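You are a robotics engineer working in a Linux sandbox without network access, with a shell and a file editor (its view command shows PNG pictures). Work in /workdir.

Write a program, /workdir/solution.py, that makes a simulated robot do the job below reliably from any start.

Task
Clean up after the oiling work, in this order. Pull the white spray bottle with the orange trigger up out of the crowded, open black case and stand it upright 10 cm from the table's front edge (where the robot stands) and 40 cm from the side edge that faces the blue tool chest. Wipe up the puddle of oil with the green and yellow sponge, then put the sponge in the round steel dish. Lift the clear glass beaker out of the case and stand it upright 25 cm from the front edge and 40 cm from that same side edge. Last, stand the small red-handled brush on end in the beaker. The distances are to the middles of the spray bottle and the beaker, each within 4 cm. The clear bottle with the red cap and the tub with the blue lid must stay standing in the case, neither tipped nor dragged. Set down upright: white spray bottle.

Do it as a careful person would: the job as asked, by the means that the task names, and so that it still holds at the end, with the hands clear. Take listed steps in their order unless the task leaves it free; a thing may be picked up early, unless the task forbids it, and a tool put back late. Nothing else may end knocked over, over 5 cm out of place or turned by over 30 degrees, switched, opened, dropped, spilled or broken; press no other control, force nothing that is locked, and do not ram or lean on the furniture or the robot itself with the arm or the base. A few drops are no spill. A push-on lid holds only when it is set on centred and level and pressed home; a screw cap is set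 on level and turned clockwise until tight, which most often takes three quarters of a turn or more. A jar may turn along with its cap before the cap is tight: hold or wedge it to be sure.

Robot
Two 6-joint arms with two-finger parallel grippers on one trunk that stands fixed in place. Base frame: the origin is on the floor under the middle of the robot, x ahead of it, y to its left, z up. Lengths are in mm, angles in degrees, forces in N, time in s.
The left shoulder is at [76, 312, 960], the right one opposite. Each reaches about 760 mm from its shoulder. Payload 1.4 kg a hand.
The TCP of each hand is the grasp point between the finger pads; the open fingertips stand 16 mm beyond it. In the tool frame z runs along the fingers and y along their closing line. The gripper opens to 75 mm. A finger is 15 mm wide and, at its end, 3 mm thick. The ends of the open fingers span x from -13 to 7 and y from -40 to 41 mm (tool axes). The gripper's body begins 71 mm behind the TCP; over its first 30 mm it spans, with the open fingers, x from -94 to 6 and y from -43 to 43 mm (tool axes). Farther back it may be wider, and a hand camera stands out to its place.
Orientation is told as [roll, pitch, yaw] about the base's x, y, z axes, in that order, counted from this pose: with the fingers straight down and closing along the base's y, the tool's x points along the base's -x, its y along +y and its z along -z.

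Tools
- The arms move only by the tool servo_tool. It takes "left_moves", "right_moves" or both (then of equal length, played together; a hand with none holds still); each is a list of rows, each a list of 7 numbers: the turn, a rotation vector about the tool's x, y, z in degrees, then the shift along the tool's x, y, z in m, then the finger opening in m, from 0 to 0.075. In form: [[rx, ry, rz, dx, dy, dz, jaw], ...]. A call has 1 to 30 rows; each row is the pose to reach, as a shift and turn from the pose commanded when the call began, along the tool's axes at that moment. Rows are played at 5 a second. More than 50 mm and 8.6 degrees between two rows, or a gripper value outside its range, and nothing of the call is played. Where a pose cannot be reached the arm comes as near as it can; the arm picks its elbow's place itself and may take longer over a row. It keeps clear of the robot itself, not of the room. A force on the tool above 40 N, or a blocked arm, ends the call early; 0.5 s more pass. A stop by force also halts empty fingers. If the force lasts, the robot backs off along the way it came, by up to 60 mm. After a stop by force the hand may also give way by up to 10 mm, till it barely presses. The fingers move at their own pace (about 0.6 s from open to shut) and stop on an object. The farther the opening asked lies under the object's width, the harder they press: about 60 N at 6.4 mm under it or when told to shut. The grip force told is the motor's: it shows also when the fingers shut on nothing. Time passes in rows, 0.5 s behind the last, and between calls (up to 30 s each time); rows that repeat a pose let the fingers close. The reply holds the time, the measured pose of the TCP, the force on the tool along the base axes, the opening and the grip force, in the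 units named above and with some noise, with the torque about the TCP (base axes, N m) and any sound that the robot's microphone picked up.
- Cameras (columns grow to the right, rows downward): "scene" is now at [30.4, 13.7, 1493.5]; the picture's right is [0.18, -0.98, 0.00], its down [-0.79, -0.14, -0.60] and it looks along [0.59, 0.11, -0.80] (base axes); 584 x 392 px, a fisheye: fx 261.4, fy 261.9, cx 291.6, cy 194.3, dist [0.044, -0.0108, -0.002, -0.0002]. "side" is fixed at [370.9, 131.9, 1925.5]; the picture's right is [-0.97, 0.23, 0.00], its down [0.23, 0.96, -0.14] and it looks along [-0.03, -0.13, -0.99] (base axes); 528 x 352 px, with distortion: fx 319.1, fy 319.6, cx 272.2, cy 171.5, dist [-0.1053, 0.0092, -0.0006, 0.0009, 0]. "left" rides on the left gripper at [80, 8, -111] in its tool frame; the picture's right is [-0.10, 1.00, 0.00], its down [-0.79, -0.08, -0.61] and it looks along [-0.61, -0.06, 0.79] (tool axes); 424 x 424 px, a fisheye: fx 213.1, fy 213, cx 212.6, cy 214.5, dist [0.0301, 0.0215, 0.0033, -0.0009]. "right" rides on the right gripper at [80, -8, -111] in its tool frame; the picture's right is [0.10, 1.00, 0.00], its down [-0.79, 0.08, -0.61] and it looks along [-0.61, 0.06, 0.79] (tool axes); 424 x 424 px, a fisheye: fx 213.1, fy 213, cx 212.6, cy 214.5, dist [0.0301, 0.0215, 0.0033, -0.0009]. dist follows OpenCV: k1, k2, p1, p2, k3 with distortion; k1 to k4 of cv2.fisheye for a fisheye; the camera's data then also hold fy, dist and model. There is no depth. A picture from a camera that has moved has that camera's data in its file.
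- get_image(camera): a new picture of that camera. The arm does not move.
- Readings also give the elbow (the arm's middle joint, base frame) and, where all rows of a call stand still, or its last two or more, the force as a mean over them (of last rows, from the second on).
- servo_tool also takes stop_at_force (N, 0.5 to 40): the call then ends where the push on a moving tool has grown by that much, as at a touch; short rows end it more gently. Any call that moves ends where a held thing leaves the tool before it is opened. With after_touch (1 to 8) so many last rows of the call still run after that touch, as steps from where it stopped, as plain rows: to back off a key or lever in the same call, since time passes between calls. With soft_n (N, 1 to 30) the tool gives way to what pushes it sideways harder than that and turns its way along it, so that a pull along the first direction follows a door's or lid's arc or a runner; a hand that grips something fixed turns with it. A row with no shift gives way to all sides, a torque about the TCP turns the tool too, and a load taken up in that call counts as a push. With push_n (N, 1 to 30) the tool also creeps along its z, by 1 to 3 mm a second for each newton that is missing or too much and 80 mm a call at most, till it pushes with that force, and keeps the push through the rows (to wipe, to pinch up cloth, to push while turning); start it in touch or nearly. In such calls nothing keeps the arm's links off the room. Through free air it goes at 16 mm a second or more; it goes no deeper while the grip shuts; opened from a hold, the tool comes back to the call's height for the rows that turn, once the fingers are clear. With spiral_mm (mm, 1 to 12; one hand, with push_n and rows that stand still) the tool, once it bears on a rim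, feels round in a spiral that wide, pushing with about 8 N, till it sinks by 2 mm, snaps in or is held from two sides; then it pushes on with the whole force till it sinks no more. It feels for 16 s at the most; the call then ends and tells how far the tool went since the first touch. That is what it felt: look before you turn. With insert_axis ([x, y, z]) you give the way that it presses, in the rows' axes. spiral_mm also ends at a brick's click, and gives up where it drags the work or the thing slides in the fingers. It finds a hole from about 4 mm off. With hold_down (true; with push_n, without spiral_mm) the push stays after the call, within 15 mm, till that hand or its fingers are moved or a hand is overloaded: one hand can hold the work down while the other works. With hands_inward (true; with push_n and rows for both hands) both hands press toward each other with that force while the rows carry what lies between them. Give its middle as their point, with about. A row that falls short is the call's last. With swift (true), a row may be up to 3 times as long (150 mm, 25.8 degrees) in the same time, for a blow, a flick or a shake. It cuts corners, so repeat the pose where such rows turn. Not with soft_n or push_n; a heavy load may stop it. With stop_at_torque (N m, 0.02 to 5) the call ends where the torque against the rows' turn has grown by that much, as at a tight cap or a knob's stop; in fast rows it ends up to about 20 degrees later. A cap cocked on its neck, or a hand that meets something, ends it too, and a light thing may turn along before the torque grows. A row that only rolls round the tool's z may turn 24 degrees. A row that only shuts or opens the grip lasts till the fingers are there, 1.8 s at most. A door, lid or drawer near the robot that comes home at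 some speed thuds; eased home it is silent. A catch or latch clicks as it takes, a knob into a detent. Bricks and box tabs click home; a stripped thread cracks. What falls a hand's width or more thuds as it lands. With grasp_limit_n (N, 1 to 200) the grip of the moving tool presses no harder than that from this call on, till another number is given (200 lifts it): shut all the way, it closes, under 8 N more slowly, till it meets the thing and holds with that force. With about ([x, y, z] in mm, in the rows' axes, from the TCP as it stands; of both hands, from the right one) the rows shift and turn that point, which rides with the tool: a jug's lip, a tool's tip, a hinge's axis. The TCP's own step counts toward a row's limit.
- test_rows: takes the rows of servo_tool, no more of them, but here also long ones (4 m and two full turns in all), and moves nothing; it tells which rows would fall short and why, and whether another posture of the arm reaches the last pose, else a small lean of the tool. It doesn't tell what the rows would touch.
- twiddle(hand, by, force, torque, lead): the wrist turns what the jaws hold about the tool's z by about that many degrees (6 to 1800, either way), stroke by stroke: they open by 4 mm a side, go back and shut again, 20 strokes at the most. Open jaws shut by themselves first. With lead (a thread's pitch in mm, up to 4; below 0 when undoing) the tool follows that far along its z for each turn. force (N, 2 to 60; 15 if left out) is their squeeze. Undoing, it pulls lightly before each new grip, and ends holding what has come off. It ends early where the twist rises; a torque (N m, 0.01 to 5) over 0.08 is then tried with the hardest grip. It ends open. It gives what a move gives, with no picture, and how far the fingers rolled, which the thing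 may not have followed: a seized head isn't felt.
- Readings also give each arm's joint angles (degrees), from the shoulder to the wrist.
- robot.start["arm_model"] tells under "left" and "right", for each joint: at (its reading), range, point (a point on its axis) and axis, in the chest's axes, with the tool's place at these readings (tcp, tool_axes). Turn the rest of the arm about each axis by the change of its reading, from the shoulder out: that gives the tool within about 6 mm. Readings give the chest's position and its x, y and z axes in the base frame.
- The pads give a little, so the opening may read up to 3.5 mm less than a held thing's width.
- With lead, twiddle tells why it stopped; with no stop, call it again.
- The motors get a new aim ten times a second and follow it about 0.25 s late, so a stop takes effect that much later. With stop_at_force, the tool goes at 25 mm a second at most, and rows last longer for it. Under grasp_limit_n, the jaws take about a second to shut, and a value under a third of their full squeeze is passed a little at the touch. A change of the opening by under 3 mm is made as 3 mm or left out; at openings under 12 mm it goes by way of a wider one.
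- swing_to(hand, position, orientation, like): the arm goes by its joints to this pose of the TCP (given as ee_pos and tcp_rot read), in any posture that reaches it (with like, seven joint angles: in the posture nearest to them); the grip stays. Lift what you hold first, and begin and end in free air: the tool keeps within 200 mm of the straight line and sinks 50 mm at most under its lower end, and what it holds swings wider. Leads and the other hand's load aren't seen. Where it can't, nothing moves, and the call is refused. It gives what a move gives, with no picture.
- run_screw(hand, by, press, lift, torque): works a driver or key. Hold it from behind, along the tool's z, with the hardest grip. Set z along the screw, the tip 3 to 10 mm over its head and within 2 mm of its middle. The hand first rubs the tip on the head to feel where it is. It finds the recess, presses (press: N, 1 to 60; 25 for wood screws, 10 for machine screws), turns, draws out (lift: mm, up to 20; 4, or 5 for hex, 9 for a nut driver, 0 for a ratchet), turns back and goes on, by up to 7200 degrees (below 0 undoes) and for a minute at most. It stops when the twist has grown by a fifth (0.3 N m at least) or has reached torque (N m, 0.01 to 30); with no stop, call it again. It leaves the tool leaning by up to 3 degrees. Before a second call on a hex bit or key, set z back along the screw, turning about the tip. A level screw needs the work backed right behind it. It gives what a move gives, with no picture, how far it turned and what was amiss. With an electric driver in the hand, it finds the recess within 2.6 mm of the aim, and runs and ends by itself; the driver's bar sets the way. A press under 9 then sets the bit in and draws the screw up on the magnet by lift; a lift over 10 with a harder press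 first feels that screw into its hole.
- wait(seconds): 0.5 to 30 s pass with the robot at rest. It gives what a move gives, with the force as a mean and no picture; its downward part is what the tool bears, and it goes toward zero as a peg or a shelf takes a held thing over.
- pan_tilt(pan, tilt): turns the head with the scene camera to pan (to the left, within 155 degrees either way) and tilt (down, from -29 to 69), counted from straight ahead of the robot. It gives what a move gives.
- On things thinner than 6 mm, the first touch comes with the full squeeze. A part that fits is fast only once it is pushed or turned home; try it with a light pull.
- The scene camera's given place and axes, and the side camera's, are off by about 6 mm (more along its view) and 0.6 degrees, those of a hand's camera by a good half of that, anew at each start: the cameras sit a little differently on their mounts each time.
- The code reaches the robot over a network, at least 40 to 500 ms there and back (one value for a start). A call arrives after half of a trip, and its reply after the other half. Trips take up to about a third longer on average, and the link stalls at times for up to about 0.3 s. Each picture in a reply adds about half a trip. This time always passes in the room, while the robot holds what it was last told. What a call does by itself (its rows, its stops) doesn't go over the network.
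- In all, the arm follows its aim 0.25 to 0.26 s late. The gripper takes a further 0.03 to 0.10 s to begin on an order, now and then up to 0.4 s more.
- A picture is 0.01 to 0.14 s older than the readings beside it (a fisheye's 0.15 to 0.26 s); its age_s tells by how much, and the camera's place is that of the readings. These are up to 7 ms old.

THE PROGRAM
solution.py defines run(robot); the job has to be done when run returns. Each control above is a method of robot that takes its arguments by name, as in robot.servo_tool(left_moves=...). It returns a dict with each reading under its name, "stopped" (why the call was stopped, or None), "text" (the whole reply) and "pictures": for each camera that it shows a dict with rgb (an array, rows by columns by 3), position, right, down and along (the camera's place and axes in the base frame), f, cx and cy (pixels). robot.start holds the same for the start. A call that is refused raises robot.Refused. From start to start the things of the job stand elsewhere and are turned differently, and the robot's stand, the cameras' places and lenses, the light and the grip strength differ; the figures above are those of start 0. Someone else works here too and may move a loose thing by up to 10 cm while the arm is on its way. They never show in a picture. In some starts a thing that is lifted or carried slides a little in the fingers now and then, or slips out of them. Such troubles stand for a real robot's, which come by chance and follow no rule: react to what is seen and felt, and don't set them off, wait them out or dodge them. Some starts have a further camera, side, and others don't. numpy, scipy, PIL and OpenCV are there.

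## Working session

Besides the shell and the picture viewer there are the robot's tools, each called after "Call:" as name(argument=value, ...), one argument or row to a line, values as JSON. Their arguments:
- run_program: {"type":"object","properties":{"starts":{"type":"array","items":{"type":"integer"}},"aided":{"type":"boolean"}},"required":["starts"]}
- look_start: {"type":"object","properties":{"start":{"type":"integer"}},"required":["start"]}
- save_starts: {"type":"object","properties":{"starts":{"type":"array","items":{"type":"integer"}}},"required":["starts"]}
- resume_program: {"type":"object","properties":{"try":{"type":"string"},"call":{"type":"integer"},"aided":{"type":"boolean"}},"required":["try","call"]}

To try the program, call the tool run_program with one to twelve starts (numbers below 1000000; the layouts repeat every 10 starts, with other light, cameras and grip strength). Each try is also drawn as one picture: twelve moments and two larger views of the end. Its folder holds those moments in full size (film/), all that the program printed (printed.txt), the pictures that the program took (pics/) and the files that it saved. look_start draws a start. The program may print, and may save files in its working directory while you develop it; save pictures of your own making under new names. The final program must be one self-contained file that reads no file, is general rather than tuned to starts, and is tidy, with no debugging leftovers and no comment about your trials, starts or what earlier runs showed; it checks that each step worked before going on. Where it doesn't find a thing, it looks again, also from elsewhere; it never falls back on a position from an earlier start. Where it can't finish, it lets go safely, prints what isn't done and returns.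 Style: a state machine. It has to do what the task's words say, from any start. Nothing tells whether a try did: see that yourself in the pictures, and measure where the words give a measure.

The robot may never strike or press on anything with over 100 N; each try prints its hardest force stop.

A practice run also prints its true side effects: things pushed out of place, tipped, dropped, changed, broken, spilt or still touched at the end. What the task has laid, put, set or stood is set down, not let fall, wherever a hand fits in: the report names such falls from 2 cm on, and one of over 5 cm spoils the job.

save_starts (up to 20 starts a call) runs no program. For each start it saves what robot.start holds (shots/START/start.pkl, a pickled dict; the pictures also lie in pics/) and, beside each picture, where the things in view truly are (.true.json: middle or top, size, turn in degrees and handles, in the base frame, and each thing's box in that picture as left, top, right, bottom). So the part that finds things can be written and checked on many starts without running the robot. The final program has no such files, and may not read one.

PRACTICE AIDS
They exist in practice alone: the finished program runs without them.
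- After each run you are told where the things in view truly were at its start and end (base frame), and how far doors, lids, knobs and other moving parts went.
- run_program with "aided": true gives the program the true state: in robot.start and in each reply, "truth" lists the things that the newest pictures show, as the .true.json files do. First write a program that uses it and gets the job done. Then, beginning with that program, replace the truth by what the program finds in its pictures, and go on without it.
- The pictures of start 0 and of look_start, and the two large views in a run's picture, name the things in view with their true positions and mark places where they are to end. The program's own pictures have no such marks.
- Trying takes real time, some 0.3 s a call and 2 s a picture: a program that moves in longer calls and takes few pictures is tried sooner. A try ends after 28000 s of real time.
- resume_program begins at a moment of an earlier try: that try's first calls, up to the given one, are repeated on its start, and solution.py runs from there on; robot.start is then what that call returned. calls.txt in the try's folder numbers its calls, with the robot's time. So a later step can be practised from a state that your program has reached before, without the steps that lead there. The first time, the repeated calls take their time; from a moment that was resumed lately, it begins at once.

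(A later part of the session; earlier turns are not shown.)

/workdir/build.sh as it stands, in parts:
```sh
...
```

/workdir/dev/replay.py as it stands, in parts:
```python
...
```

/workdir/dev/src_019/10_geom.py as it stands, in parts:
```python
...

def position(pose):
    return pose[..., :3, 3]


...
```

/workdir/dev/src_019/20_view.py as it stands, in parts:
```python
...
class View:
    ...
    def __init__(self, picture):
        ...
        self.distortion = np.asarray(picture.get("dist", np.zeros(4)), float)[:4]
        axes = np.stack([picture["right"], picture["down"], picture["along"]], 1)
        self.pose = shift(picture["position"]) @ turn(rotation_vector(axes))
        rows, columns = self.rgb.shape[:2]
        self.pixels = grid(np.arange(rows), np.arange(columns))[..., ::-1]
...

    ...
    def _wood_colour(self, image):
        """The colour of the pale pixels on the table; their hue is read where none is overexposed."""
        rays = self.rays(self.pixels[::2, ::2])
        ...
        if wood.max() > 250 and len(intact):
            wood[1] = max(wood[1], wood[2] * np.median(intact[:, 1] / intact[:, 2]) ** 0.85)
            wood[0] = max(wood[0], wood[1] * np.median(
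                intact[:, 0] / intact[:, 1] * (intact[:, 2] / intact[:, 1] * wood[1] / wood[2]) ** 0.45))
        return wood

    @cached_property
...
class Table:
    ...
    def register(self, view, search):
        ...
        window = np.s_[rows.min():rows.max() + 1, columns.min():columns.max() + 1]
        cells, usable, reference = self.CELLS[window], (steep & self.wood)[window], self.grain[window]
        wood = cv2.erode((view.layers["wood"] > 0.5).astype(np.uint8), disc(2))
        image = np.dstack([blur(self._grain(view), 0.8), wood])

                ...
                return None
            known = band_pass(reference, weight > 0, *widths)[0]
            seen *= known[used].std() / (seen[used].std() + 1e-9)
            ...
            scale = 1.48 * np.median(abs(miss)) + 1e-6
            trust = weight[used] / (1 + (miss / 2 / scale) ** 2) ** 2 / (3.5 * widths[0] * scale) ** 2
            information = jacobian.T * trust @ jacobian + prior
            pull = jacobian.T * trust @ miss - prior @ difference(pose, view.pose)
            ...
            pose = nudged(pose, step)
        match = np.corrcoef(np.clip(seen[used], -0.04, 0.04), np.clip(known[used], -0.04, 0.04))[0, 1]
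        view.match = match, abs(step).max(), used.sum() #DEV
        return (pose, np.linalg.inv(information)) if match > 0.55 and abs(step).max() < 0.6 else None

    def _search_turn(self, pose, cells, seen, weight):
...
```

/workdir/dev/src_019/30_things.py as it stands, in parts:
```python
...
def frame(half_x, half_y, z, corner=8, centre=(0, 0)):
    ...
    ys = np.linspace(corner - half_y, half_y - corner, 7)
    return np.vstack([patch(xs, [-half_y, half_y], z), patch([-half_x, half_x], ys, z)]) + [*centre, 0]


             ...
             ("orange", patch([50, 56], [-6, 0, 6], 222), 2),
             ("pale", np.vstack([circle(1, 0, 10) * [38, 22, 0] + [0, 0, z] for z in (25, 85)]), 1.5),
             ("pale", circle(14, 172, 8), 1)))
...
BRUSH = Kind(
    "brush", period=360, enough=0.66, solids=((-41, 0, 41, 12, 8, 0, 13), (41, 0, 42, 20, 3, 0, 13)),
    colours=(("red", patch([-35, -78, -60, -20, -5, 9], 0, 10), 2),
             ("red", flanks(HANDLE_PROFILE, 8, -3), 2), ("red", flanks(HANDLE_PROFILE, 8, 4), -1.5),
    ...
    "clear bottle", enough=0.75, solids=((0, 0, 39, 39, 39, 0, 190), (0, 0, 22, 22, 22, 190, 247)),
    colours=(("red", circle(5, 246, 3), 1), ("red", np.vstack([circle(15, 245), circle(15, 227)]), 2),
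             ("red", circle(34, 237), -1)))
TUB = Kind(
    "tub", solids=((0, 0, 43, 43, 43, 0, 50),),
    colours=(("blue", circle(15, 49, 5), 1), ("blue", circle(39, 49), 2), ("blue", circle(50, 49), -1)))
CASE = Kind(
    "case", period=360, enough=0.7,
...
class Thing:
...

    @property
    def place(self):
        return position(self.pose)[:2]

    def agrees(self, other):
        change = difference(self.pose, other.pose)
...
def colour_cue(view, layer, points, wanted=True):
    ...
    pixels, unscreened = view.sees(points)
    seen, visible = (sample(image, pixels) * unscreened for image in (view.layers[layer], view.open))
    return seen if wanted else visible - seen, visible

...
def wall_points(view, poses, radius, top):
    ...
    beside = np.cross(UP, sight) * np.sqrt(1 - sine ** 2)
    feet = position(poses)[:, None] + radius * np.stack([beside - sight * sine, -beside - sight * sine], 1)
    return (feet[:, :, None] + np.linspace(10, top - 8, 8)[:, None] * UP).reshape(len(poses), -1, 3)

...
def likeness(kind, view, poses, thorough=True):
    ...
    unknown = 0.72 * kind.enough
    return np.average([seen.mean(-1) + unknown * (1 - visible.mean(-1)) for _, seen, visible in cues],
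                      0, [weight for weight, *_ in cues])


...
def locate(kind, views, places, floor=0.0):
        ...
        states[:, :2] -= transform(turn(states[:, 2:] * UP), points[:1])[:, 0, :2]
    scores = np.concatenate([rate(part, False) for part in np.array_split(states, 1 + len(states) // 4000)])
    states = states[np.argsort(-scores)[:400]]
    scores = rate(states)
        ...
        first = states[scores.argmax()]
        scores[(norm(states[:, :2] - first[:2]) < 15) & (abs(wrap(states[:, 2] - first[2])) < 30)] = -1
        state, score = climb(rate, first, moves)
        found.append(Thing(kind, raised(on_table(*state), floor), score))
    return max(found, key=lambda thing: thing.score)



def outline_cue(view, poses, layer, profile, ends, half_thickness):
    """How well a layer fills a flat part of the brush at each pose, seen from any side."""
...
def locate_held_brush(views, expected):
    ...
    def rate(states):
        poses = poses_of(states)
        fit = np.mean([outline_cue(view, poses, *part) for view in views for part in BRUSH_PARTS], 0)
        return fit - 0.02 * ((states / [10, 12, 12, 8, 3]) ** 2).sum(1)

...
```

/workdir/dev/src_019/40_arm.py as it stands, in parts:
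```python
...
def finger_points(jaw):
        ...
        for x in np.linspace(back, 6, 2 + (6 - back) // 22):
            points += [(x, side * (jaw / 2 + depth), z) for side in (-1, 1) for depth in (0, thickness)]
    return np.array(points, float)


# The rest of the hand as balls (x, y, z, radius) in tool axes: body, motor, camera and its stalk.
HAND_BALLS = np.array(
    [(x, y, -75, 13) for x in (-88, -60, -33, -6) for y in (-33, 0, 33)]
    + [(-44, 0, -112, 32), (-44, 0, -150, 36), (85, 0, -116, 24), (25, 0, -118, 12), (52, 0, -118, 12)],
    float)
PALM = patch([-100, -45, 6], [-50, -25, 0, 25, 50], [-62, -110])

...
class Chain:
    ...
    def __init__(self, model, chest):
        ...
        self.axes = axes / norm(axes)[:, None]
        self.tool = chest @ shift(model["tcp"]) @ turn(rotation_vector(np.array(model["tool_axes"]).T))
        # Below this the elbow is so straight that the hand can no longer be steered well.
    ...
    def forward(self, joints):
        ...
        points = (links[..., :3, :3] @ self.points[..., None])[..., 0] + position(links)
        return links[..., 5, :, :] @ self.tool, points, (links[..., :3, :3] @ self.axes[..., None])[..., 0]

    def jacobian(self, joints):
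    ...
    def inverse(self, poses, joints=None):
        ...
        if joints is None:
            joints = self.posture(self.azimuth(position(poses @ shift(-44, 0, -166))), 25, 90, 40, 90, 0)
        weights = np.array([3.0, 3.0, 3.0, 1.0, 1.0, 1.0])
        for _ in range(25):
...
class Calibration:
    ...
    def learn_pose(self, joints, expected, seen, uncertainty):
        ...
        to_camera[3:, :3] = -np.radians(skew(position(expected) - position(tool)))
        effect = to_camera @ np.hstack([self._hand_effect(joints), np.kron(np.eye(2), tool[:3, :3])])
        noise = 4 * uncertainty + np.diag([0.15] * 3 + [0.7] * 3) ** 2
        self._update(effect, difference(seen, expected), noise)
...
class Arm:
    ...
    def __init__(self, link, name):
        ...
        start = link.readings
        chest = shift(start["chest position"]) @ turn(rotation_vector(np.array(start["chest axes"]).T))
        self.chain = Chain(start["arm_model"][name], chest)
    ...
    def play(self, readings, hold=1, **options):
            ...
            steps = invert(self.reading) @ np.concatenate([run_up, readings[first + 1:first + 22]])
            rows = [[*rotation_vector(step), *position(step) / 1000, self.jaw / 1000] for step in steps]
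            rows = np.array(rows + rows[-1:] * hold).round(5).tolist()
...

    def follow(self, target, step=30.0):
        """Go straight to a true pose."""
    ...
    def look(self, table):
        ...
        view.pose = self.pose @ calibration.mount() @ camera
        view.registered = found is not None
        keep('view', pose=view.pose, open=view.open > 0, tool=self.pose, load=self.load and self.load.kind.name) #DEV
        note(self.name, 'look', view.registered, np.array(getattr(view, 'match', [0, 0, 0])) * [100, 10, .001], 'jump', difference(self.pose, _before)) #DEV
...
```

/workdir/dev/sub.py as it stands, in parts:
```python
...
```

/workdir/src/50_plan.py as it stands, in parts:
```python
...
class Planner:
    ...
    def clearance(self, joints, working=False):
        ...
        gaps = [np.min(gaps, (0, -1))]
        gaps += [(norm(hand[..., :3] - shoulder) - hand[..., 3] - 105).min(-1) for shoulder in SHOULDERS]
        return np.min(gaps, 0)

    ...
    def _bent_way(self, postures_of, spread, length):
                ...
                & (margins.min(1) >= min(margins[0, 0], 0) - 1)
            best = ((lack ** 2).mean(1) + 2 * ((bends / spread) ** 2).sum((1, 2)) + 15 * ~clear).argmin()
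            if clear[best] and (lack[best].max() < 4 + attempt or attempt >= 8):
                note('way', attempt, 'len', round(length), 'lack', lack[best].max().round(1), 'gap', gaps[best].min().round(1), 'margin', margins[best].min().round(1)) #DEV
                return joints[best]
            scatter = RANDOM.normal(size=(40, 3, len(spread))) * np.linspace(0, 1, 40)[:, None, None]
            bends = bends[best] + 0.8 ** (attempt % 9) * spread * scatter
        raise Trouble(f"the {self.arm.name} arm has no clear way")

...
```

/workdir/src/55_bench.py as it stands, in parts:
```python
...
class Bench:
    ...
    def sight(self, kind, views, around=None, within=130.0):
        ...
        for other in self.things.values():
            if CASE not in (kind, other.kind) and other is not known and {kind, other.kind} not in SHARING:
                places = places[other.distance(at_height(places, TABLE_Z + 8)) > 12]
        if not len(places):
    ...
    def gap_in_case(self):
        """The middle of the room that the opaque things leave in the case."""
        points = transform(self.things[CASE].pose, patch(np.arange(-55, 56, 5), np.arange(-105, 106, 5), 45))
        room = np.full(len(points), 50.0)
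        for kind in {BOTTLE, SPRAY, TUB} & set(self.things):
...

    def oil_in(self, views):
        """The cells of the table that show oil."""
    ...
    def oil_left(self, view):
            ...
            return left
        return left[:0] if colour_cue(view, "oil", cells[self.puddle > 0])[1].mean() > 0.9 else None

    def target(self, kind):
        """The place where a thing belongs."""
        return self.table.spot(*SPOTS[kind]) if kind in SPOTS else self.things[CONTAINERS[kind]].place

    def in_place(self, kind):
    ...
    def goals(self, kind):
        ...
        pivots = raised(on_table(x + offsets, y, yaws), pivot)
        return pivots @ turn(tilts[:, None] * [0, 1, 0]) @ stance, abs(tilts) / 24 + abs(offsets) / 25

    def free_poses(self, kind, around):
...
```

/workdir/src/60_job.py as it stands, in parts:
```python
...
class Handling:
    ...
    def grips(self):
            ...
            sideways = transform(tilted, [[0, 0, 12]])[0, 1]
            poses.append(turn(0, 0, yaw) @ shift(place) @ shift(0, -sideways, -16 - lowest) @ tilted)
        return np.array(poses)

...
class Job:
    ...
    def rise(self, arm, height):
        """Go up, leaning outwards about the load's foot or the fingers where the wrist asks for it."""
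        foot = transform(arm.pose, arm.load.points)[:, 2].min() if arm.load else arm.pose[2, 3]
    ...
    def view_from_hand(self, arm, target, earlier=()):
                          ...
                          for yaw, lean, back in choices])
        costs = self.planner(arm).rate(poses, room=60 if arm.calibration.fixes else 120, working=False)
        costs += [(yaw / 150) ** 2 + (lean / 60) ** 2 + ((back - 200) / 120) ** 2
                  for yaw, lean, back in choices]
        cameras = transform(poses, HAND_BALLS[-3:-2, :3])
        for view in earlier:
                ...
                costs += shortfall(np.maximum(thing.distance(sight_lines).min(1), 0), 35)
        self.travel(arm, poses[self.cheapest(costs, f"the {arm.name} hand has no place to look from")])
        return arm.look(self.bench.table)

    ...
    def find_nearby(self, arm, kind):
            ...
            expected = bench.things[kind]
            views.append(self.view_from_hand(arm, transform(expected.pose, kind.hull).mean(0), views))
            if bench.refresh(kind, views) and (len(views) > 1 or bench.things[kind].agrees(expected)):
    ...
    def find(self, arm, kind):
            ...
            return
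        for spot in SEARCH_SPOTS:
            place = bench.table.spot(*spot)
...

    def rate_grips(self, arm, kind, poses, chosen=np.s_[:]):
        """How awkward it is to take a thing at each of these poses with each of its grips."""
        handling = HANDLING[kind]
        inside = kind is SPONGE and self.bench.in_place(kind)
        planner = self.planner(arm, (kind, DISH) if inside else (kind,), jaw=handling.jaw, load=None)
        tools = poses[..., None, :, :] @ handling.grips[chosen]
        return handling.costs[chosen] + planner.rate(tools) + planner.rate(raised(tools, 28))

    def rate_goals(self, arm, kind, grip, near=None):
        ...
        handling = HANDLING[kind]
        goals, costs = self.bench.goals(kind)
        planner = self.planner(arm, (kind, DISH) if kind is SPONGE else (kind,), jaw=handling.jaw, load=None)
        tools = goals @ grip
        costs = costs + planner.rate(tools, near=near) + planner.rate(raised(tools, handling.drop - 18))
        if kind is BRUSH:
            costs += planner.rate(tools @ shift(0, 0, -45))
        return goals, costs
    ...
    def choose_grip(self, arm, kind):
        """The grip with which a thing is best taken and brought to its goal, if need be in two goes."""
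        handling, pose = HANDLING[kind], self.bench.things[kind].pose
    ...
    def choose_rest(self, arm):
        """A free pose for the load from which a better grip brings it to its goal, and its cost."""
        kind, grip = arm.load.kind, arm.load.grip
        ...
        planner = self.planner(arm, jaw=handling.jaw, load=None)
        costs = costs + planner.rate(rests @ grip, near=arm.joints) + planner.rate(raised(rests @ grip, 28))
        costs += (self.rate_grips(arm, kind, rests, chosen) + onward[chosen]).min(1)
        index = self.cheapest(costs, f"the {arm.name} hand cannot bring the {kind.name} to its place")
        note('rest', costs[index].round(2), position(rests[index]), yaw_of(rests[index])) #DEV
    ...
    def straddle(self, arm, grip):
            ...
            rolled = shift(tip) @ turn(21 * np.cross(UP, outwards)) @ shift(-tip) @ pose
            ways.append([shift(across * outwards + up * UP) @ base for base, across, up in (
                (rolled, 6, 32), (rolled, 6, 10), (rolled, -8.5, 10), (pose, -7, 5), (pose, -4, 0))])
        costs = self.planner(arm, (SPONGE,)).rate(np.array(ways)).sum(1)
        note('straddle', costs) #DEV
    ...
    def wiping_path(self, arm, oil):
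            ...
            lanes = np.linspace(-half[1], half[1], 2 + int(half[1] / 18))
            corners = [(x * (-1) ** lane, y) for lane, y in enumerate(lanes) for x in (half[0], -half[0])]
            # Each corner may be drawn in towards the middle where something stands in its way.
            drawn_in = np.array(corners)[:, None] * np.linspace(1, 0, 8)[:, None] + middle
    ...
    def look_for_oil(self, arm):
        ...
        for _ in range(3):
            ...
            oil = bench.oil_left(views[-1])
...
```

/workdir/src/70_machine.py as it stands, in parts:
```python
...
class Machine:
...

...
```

```bash
cd /workdir && export OMP_NUM_THREADS=1 OPENBLAS_NUM_THREADS=1 && rm -rf dev/src_020 && cp -r src dev/src_020 && cat > dev/edit1.py <<'E'
from sub import *
# view
sub(V,'"""The colour of the pale pixels on the table; their hue is read where none is overexposed."""','"""The colour of the pale pixels on the table; the hue is read from unclipped ones."""')
between(V,"            wood[1] = max(wood[1], wood[2] * np.median(intact","        return wood\n",'''            red, green, blue = intact.T
            wood[1] = max(wood[1], wood[2] * np.median(green / blue) ** 0.85)
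            paling = (blue / green * wood[1] / wood[2]) ** 0.45
            wood[0] = max(wood[0], wood[1] * np.median(red / green * paling))
''')
sub(V,'''        layers["oil"] = ramp(tinge, -0.025, -0.07) * ramp(blue, 0.03, -0.03) * ramp(light, -0.8, -0.6) \\
            * (1 - cv2.dilate(blur(layers["foam"], 1.0), disc(4)))
''','''        layers["oil"] = ramp(tinge, -0.025, -0.07) * ramp(blue, 0.03, -0.03) \\
            * ramp(light, -0.8, -0.6) * (1 - cv2.dilate(blur(layers["foam"], 1.0), disc(4)))
''')
sub(V,"        cells, usable, reference = self.CELLS[window], (steep & self.wood)[window], self.grain[window]\n","        cells, usable = self.CELLS[window], (steep & self.wood)[window]\n")
sub(V,"known = band_pass(reference, weight > 0","known = band_pass(self.grain[window], weight > 0")
sub(V,"""            trust = weight[used] / (1 + (miss / 2 / scale) ** 2) ** 2 / (3.5 * widths[0] * scale) ** 2
""","""            noise = 3.5 * widths[0] * scale * (1 + (miss / 2 / scale) ** 2)
            trust = weight[used] / noise ** 2
""")
sub(V,"        match = np.corrcoef(np.clip(seen[used], -0.04, 0.04), np.clip(known[used], -0.04, 0.04))[0, 1]\n","        match = np.corrcoef(np.clip([seen[used], known[used]], -0.04, 0.04))[0, 1]\n")
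sub(V,"        return (pose, np.linalg.inv(information)) if match > 0.55 and abs(step).max() < 0.6 else None\n","        settled = abs(step).max() < 0.6\n        return (pose, np.linalg.inv(information)) if settled and match > 0.55 else None\n")
# things
sub(T,"    return np.vstack([patch(xs, [-half_y, half_y], z), patch([-half_x, half_x], ys, z)]) + [*centre, 0]\n","    sides = [patch(xs, [-half_y, half_y], z), patch([-half_x, half_x], ys, z)]\n    return np.vstack(sides) + [*centre, 0]\n")
sub(T,"""("pale", np.vstack([circle(1, 0, 10) * [38, 22, 0] + [0, 0, z] for z in (25, 85)]), 1.5),""","""("pale", np.vstack([circle(1, z, 10) * [38, 22, 1] for z in (25, 85)]), 1.5),""")
sub(T,'''    "brush", period=360, enough=0.66, solids=((-41''','''    "brush", period=360, enough=0.66,\n    solids=((-41''')
sub(T,'''    colours=(("red", circle(5, 246, 3), 1), ("red", np.vstack([circle(15, 245), circle(15, 227)]), 2),
             ("red", circle(34, 237), -1)))''','''    colours=(("red", circle(5, 246, 3), 1),
             ("red", np.vstack([circle(15, 245), circle(15, 227)]), 2),
             ("red", circle(34, 237), -1)))''')
sub(T,'''("blue", circle(39, 49), 2), ("blue", circle(50, 49), -1)))''','''("blue", circle(39, 49), 2),\n             ("blue", circle(50, 49), -1)))''')
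sub(T,"    seen, visible = (sample(image, pixels) * unscreened for image in (view.layers[layer], view.open))\n","    seen = sample(view.layers[layer], pixels) * unscreened\n    visible = sample(view.open, pixels) * unscreened\n")
sub(T,"    feet = position(poses)[:, None] + radius * np.stack([beside - sight * sine, -beside - sight * sine], 1)\n","    middles = position(poses) - radius * sight * sine\n    feet = np.stack([middles + radius * beside, middles - radius * beside], 1)\n")
sub(T,"""    return np.average([seen.mean(-1) + unknown * (1 - visible.mean(-1)) for _, seen, visible in cues],
                      0, [weight for weight, *_ in cues])
""","""    fits = [seen.mean(-1) + unknown * (1 - visible.mean(-1)) for _, seen, visible in cues]
    return np.average(fits, 0, [weight for weight, *_ in cues])
""")
sub(T,"    scores = np.concatenate([rate(part, False) for part in np.array_split(states, 1 + len(states) // 4000)])\n","    batches = np.array_split(states, 1 + len(states) // 4000)\n    scores = np.concatenate([rate(batch, thorough=False) for batch in batches])\n")
sub(T,"        scores[(norm(states[:, :2] - first[:2]) < 15) & (abs(wrap(states[:, 2] - first[2])) < 30)] = -1\n","        alike = (norm(states[:, :2] - first[:2]) < 15) & (abs(wrap(states[:, 2] - first[2])) < 30)\n        scores[alike] = -1\n")
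sub(T,"""        fit = np.mean([outline_cue(view, poses, *part) for view in views for part in BRUSH_PARTS], 0)
        return fit - 0.02""","""        fits = [outline_cue(view, poses, *part) for view in views for part in BRUSH_PARTS]
        return np.mean(fits, 0) - 0.02""")
sub(T,"thing.score)\n\n\n\ndef outline_cue","thing.score)\n\n\ndef outline_cue")
# arm
sub(A,"            points += [(x, side * (jaw / 2 + depth), z) for side in (-1, 1) for depth in (0, thickness)]\n","            points += [(x, side * (jaw / 2 + depth), z)\n                       for side in (-1, 1) for depth in (0, thickness)]\n")
sub(A,"""    + [(-44, 0, -112, 32), (-44, 0, -150, 36), (85, 0, -116, 24), (25, 0, -118, 12), (52, 0, -118, 12)],
    float)
""","""    + [(-44, 0, -112, 32), (-44, 0, -150, 36)]
    + [(*HAND_CAMERA, 24), (25, 0, -118, 12), (52, 0, -118, 12)], float)
""")
sub(A,"# The rest of the hand as balls","HAND_CAMERA = (85, 0, -116)\n# The rest of the hand as balls")
sub(J,"transform(poses, HAND_BALLS[-3:-2, :3])","transform(poses, [HAND_CAMERA])")
sub(G,"def position(pose):",'''def framed(place, axes):
    """The pose at a place with these x, y and z axes."""
    return shift(place) @ turn(rotation_vector(np.array(axes, float).T))


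def position(pose):''')
sub(V,"""        axes = np.stack([picture["right"], picture["down"], picture["along"]], 1)
        self.pose = shift(picture["position"]) @ turn(rotation_vector(axes))
""","""        axes = [picture["right"], picture["down"], picture["along"]]
        self.pose = framed(picture["position"], axes)
""")
sub(A,'chest @ shift(model["tcp"]) @ turn(rotation_vector(np.array(model["tool_axes"]).T))','chest @ framed(model["tcp"], model["tool_axes"])')
sub(A,'shift(start["chest position"]) @ turn(rotation_vector(np.array(start["chest axes"]).T))','framed(start["chest position"], start["chest axes"])')
sub(A,"        return links[..., 5, :, :] @ self.tool, points, (links[..., :3, :3] @ self.axes[..., None])[..., 0]\n","        axes = (links[..., :3, :3] @ self.axes[..., None])[..., 0]\n        return links[..., 5, :, :] @ self.tool, points, axes\n")
sub(A,"            joints = self.posture(self.azimuth(position(poses @ shift(-44, 0, -166))), 25, 90, 40, 90, 0)\n","            wrists = position(poses @ shift(-44, 0, -166))\n            joints = self.posture(self.azimuth(wrists), 25, 90, 40, 90, 0)\n")
sub(A,"        effect = to_camera @ np.hstack([self._hand_effect(joints), np.kron(np.eye(2), tool[:3, :3])])\n","        mount_effect = np.kron(np.eye(2), tool[:3, :3])\n        effect = to_camera @ np.hstack([self._hand_effect(joints), mount_effect])\n")
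between(A,"            rows = [[*rotation_vector(step)","    def follow",'''            jaws = np.full(len(steps), self.jaw / 1000)
            rows = np.column_stack([rotation_vector(steps), position(steps) / 1000, jaws])
            rows = rows.round(5).tolist()
            moves = {f"{self.name}_moves": rows + rows[-1:] * hold}
            stopped = self.link.call("servo_tool", **moves, **options)["stopped"]
            if stopped:
                raise Trouble(f"a move of the {self.name} arm was stopped: {stopped}")

''')
sub(A,"        view.registered = found is not None\n","        view.registered = found is not None #DEV\n")
# plan
sub(P,"        gaps += [(norm(hand[..., :3] - shoulder) - hand[..., 3] - 105).min(-1) for shoulder in SHOULDERS]\n","        for shoulder in SHOULDERS:\n            gaps.append((norm(hand[..., :3] - shoulder) - hand[..., 3] - 105).min(-1))\n")
sub(P,"            best = ((lack ** 2).mean(1) + 2 * ((bends / spread) ** 2).sum((1, 2)) + 15 * ~clear).argmin()\n","            costs = (lack ** 2).mean(1) + 2 * ((bends / spread) ** 2).sum((1, 2)) + 15 * ~clear\n            best = costs.argmin()\n")
sub(P,"""            scatter = RANDOM.normal(size=(40, 3, len(spread))) * np.linspace(0, 1, 40)[:, None, None]
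            bends = bends[best] + 0.8 ** (attempt % 9) * spread * scatter
""","""            sizes = np.linspace(0, 0.8 ** (attempt % 9), 40)[:, None, None]
            bends = bends[best] + sizes * spread * RANDOM.normal(size=(40, 3, len(spread)))
""")
# bench
sub(B,"            if CASE not in (kind, other.kind) and other is not known and {kind, other.kind} not in SHARING:\n","            pair = {kind, other.kind}\n            if other is not known and CASE not in pair and pair not in SHARING:\n")
sub(B,"        points = transform(self.things[CASE].pose, patch(np.arange(-55, 56, 5), np.arange(-105, 106, 5), 45))\n","        points = patch(np.arange(-55, 56, 5), np.arange(-105, 106, 5), 45)\n        points = transform(self.things[CASE].pose, points)\n")
sub(B,"        return self.table.spot(*SPOTS[kind]) if kind in SPOTS else self.things[CONTAINERS[kind]].place\n","        if kind in SPOTS:\n            return self.table.spot(*SPOTS[kind])\n        return self.things[CONTAINERS[kind]].place\n")
sub(B,"        return pivots @ turn(tilts[:, None] * [0, 1, 0]) @ stance, abs(tilts) / 24 + abs(offsets) / 25\n","        costs = abs(tilts) / 24 + abs(offsets) / 25\n        return pivots @ turn(tilts[:, None] * [0, 1, 0]) @ stance, costs\n")
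sub(B,"    def oil_in(self, views):",'''    @property
    def puddle_places(self):
        return self.table.CELLS[self.puddle > 0]

    def oil_in(self, views):''')
sub(B,'''        return left[:0] if colour_cue(view, "oil", cells[self.puddle > 0])[1].mean() > 0.9 else None''','''        return left[:0] if colour_cue(view, "oil", self.puddle_places)[1].mean() > 0.9 else None''')
sub(M,"job.bench.table.CELLS[job.bench.puddle > 0]","job.bench.puddle_places")
# job
sub(J,"bench.table.CELLS[bench.puddle > 0].mean(0)","bench.puddle_places.mean(0)")
sub(J,"            poses.append(turn(0, 0, yaw) @ shift(place) @ shift(0, -sideways, -16 - lowest) @ tilted)\n","            poses.append(turn(0, 0, yaw) @ shift(place - np.array([0, sideways, 16 + lowest]))\n                         @ tilted)\n")
sub(J,'''"""Go up, leaning outwards about the load's foot or the fingers where the wrist asks for it."""''','''"""Go up; where the wrist asks for it, lean out about the load's foot or the fingers."""''')
sub(J,"        costs = self.planner(arm).rate(poses, room=60 if arm.calibration.fixes else 120, working=False)\n","        room = 60 if arm.calibration.fixes else 120\n        costs = self.planner(arm).rate(poses, room, working=False)\n")
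sub(J,'''        self.travel(arm, poses[self.cheapest(costs, f"the {arm.name} hand has no place to look from")])\n''','''        index = self.cheapest(costs, f"the {arm.name} hand has no place to look from")\n        self.travel(arm, poses[index])\n''')
between(J,"            views.append(self.view_from_hand(arm, transform(expected.pose","        for spot in SEARCH_SPOTS",'''            middle = transform(expected.pose, kind.hull).mean(0)
            views.append(self.view_from_hand(arm, middle, views))
            found = bench.refresh(kind, views)
            if found and (len(views) > 1 or bench.things[kind].agrees(expected)):
                return views
        return []

    def find(self, arm, kind):
        """Look for a thing: where it was, then from the head, then all over the table."""
        bench = self.bench
        if self.find_nearby(arm, kind):
            return
        if bench.sight(kind, [self.overview()]) and self.find_nearby(arm, kind):
            return
''')
sub(J,"    def rate_grips(self",'''    def grip_planner(self, arm, kind, at_goal):
        """A planner for the fingers open round a thing; round the sponge they may enter the dish."""
        without = (kind, DISH) if kind is SPONGE and at_goal else (kind,)
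        return self.planner(arm, without, jaw=HANDLING[kind].jaw, load=None)

    def rate_grips(self''')
sub(J,'''        inside = kind is SPONGE and self.bench.in_place(kind)
        planner = self.planner(arm, (kind, DISH) if inside else (kind,), jaw=handling.jaw, load=None)
''','''        planner = self.grip_planner(arm, kind, kind is SPONGE and self.bench.in_place(kind))
''')
sub(J,'''        handling = HANDLING[kind]
        goals, costs = self.bench.goals(kind)
        planner = self.planner(arm, (kind, DISH) if kind is SPONGE else (kind,), jaw=handling.jaw, load=None)
        tools = goals @ grip
        costs = costs + planner.rate(tools, near=near) + planner.rate(raised(tools, handling.drop - 18))
''','''        goals, costs = self.bench.goals(kind)
        planner = self.grip_planner(arm, kind, at_goal=True)
        tools = goals @ grip
        costs += planner.rate(tools, near=near)
        costs += planner.rate(raised(tools, HANDLING[kind].drop - 18))
''')
sub(J,'"""A planner for the fingers open round a thing; round the sponge they may enter the dish."""','"""A planner for fingers open round a thing; round the sponge they may enter the dish."""')
sub(J,'"""The grip with which a thing is best taken and brought to its goal, if need be in two goes."""','"""The grip with which a thing is best taken and brought to its goal, in one go or two."""')
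sub(J,"        costs = costs + planner.rate(rests @ grip, near=arm.joints) + planner.rate(raised(rests @ grip, 28))\n","        tools = rests @ grip\n        costs += planner.rate(tools, near=arm.joints) + planner.rate(raised(tools, 28))\n")
sub(J,'''f"the {arm.name} hand cannot bring the {kind.name} to its place")''','''f"no resting place helps to bring the {kind.name} on")''')
sub(J,'''            ways.append([shift(across * outwards + up * UP) @ base for base, across, up in (
                (rolled, 6, 32), (rolled, 6, 10), (rolled, -8.5, 10), (pose, -7, 5), (pose, -4, 0))])
''','''            stages = ((rolled, 6, 32), (rolled, 6, 10), (rolled, -8.5, 10),
                      (pose, -7, 5), (pose, -4, 0))
            ways.append([shift(out * outwards + up * UP) @ base for base, out, up in stages])
''')
sub(J,"            corners = [(x * (-1) ** lane, y) for lane, y in enumerate(lanes) for x in (half[0], -half[0])]\n","            corners = [(end * half[0] * (-1) ** lane, y)\n                       for lane, y in enumerate(lanes) for end in (1, -1)]\n")
sub(J,'''"""A free pose for the load from which a better grip brings it to its goal, and its cost."""''','''"""A free pose for the load from which a better grip brings it to its goal."""''')
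# machine: explicit table of handlers
sub(M,'''        self.inspected = False

''','''        self.inspected = False
        self.actions = {
            State.SURVEY: self.survey, State.SCAN_CASE: self.scan_case, State.SPRAY: self.spray,
            State.WIPE: self.wipe, State.SPONGE: self.sponge, State.BEAKER: self.beaker,
            State.BRUSH: self.brush, State.INSPECT: self.inspect,
            State.RECOVER: self.recover, State.GIVE_UP: self.give_up}

''')
sub(M,"getattr(self, state.name.lower())()","self.actions[state]()")
E
python3 dev/edit1.py && ./build.sh dev/wrap.py;  for f in src/*.py; do grep -v '#DEV' $f | awk -v f=$(basename $f) 'length>100{print f": "$0}'; done
```

```text
2017 solution.py
```

```bash
cd /workdir && export OMP_NUM_THREADS=1 OPENBLAS_NUM_THREADS=1 && cat > dev/t_same.py <<'E'
from replay import *
import glob
def go(d,run):
    ns={}
    exec(compile(''.join(open(f).read() for f in sorted(glob.glob(f'/workdir/{d}/*.py'))),'sol','exec'),ns)
    notes=[]
    ns.update(note=lambda *a:notes.append(str(a)),keep=lambda *a,**k:None,_error=lambda *a:None)
    log,_=load(run); calls=[]
    class F(Fake):
        def __getattr__(s,n):
            g=Fake.__getattr__(s,n)
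            def h(**k): calls.append((n,k)); return g(**k)
            return h
    m=ns['Machine'](F(log,len(log)))
    try: m.run()
    except (Halt,AssertionError) as e: print('halt',e)
    return calls,notes
for run in sys.argv[2:]:
    a,na=go(sys.argv[1],run); b,nb=go('src',run)
    d=[abs(np.array(list(x[1].values())[0])-np.array(list(y[1].values())[0])).max() for x,y in zip(a,b) if x[0]=='servo_tool']
    print(run,len(a),len(b),max(d),na==nb)
E
python3 dev/t_same.py dev/src_020 020_start110 020_start114
```

```text
halt (211, 'get_image', 'servo_tool')
halt (211, 'get_image', 'servo_tool')
020_start110 211 211 0.00012000000000000899 False
halt (244, 'servo_tool', 'get_image')
halt (244, 'servo_tool', 'get_image')
020_start114 244 244 3.999999999992898e-05 False
```

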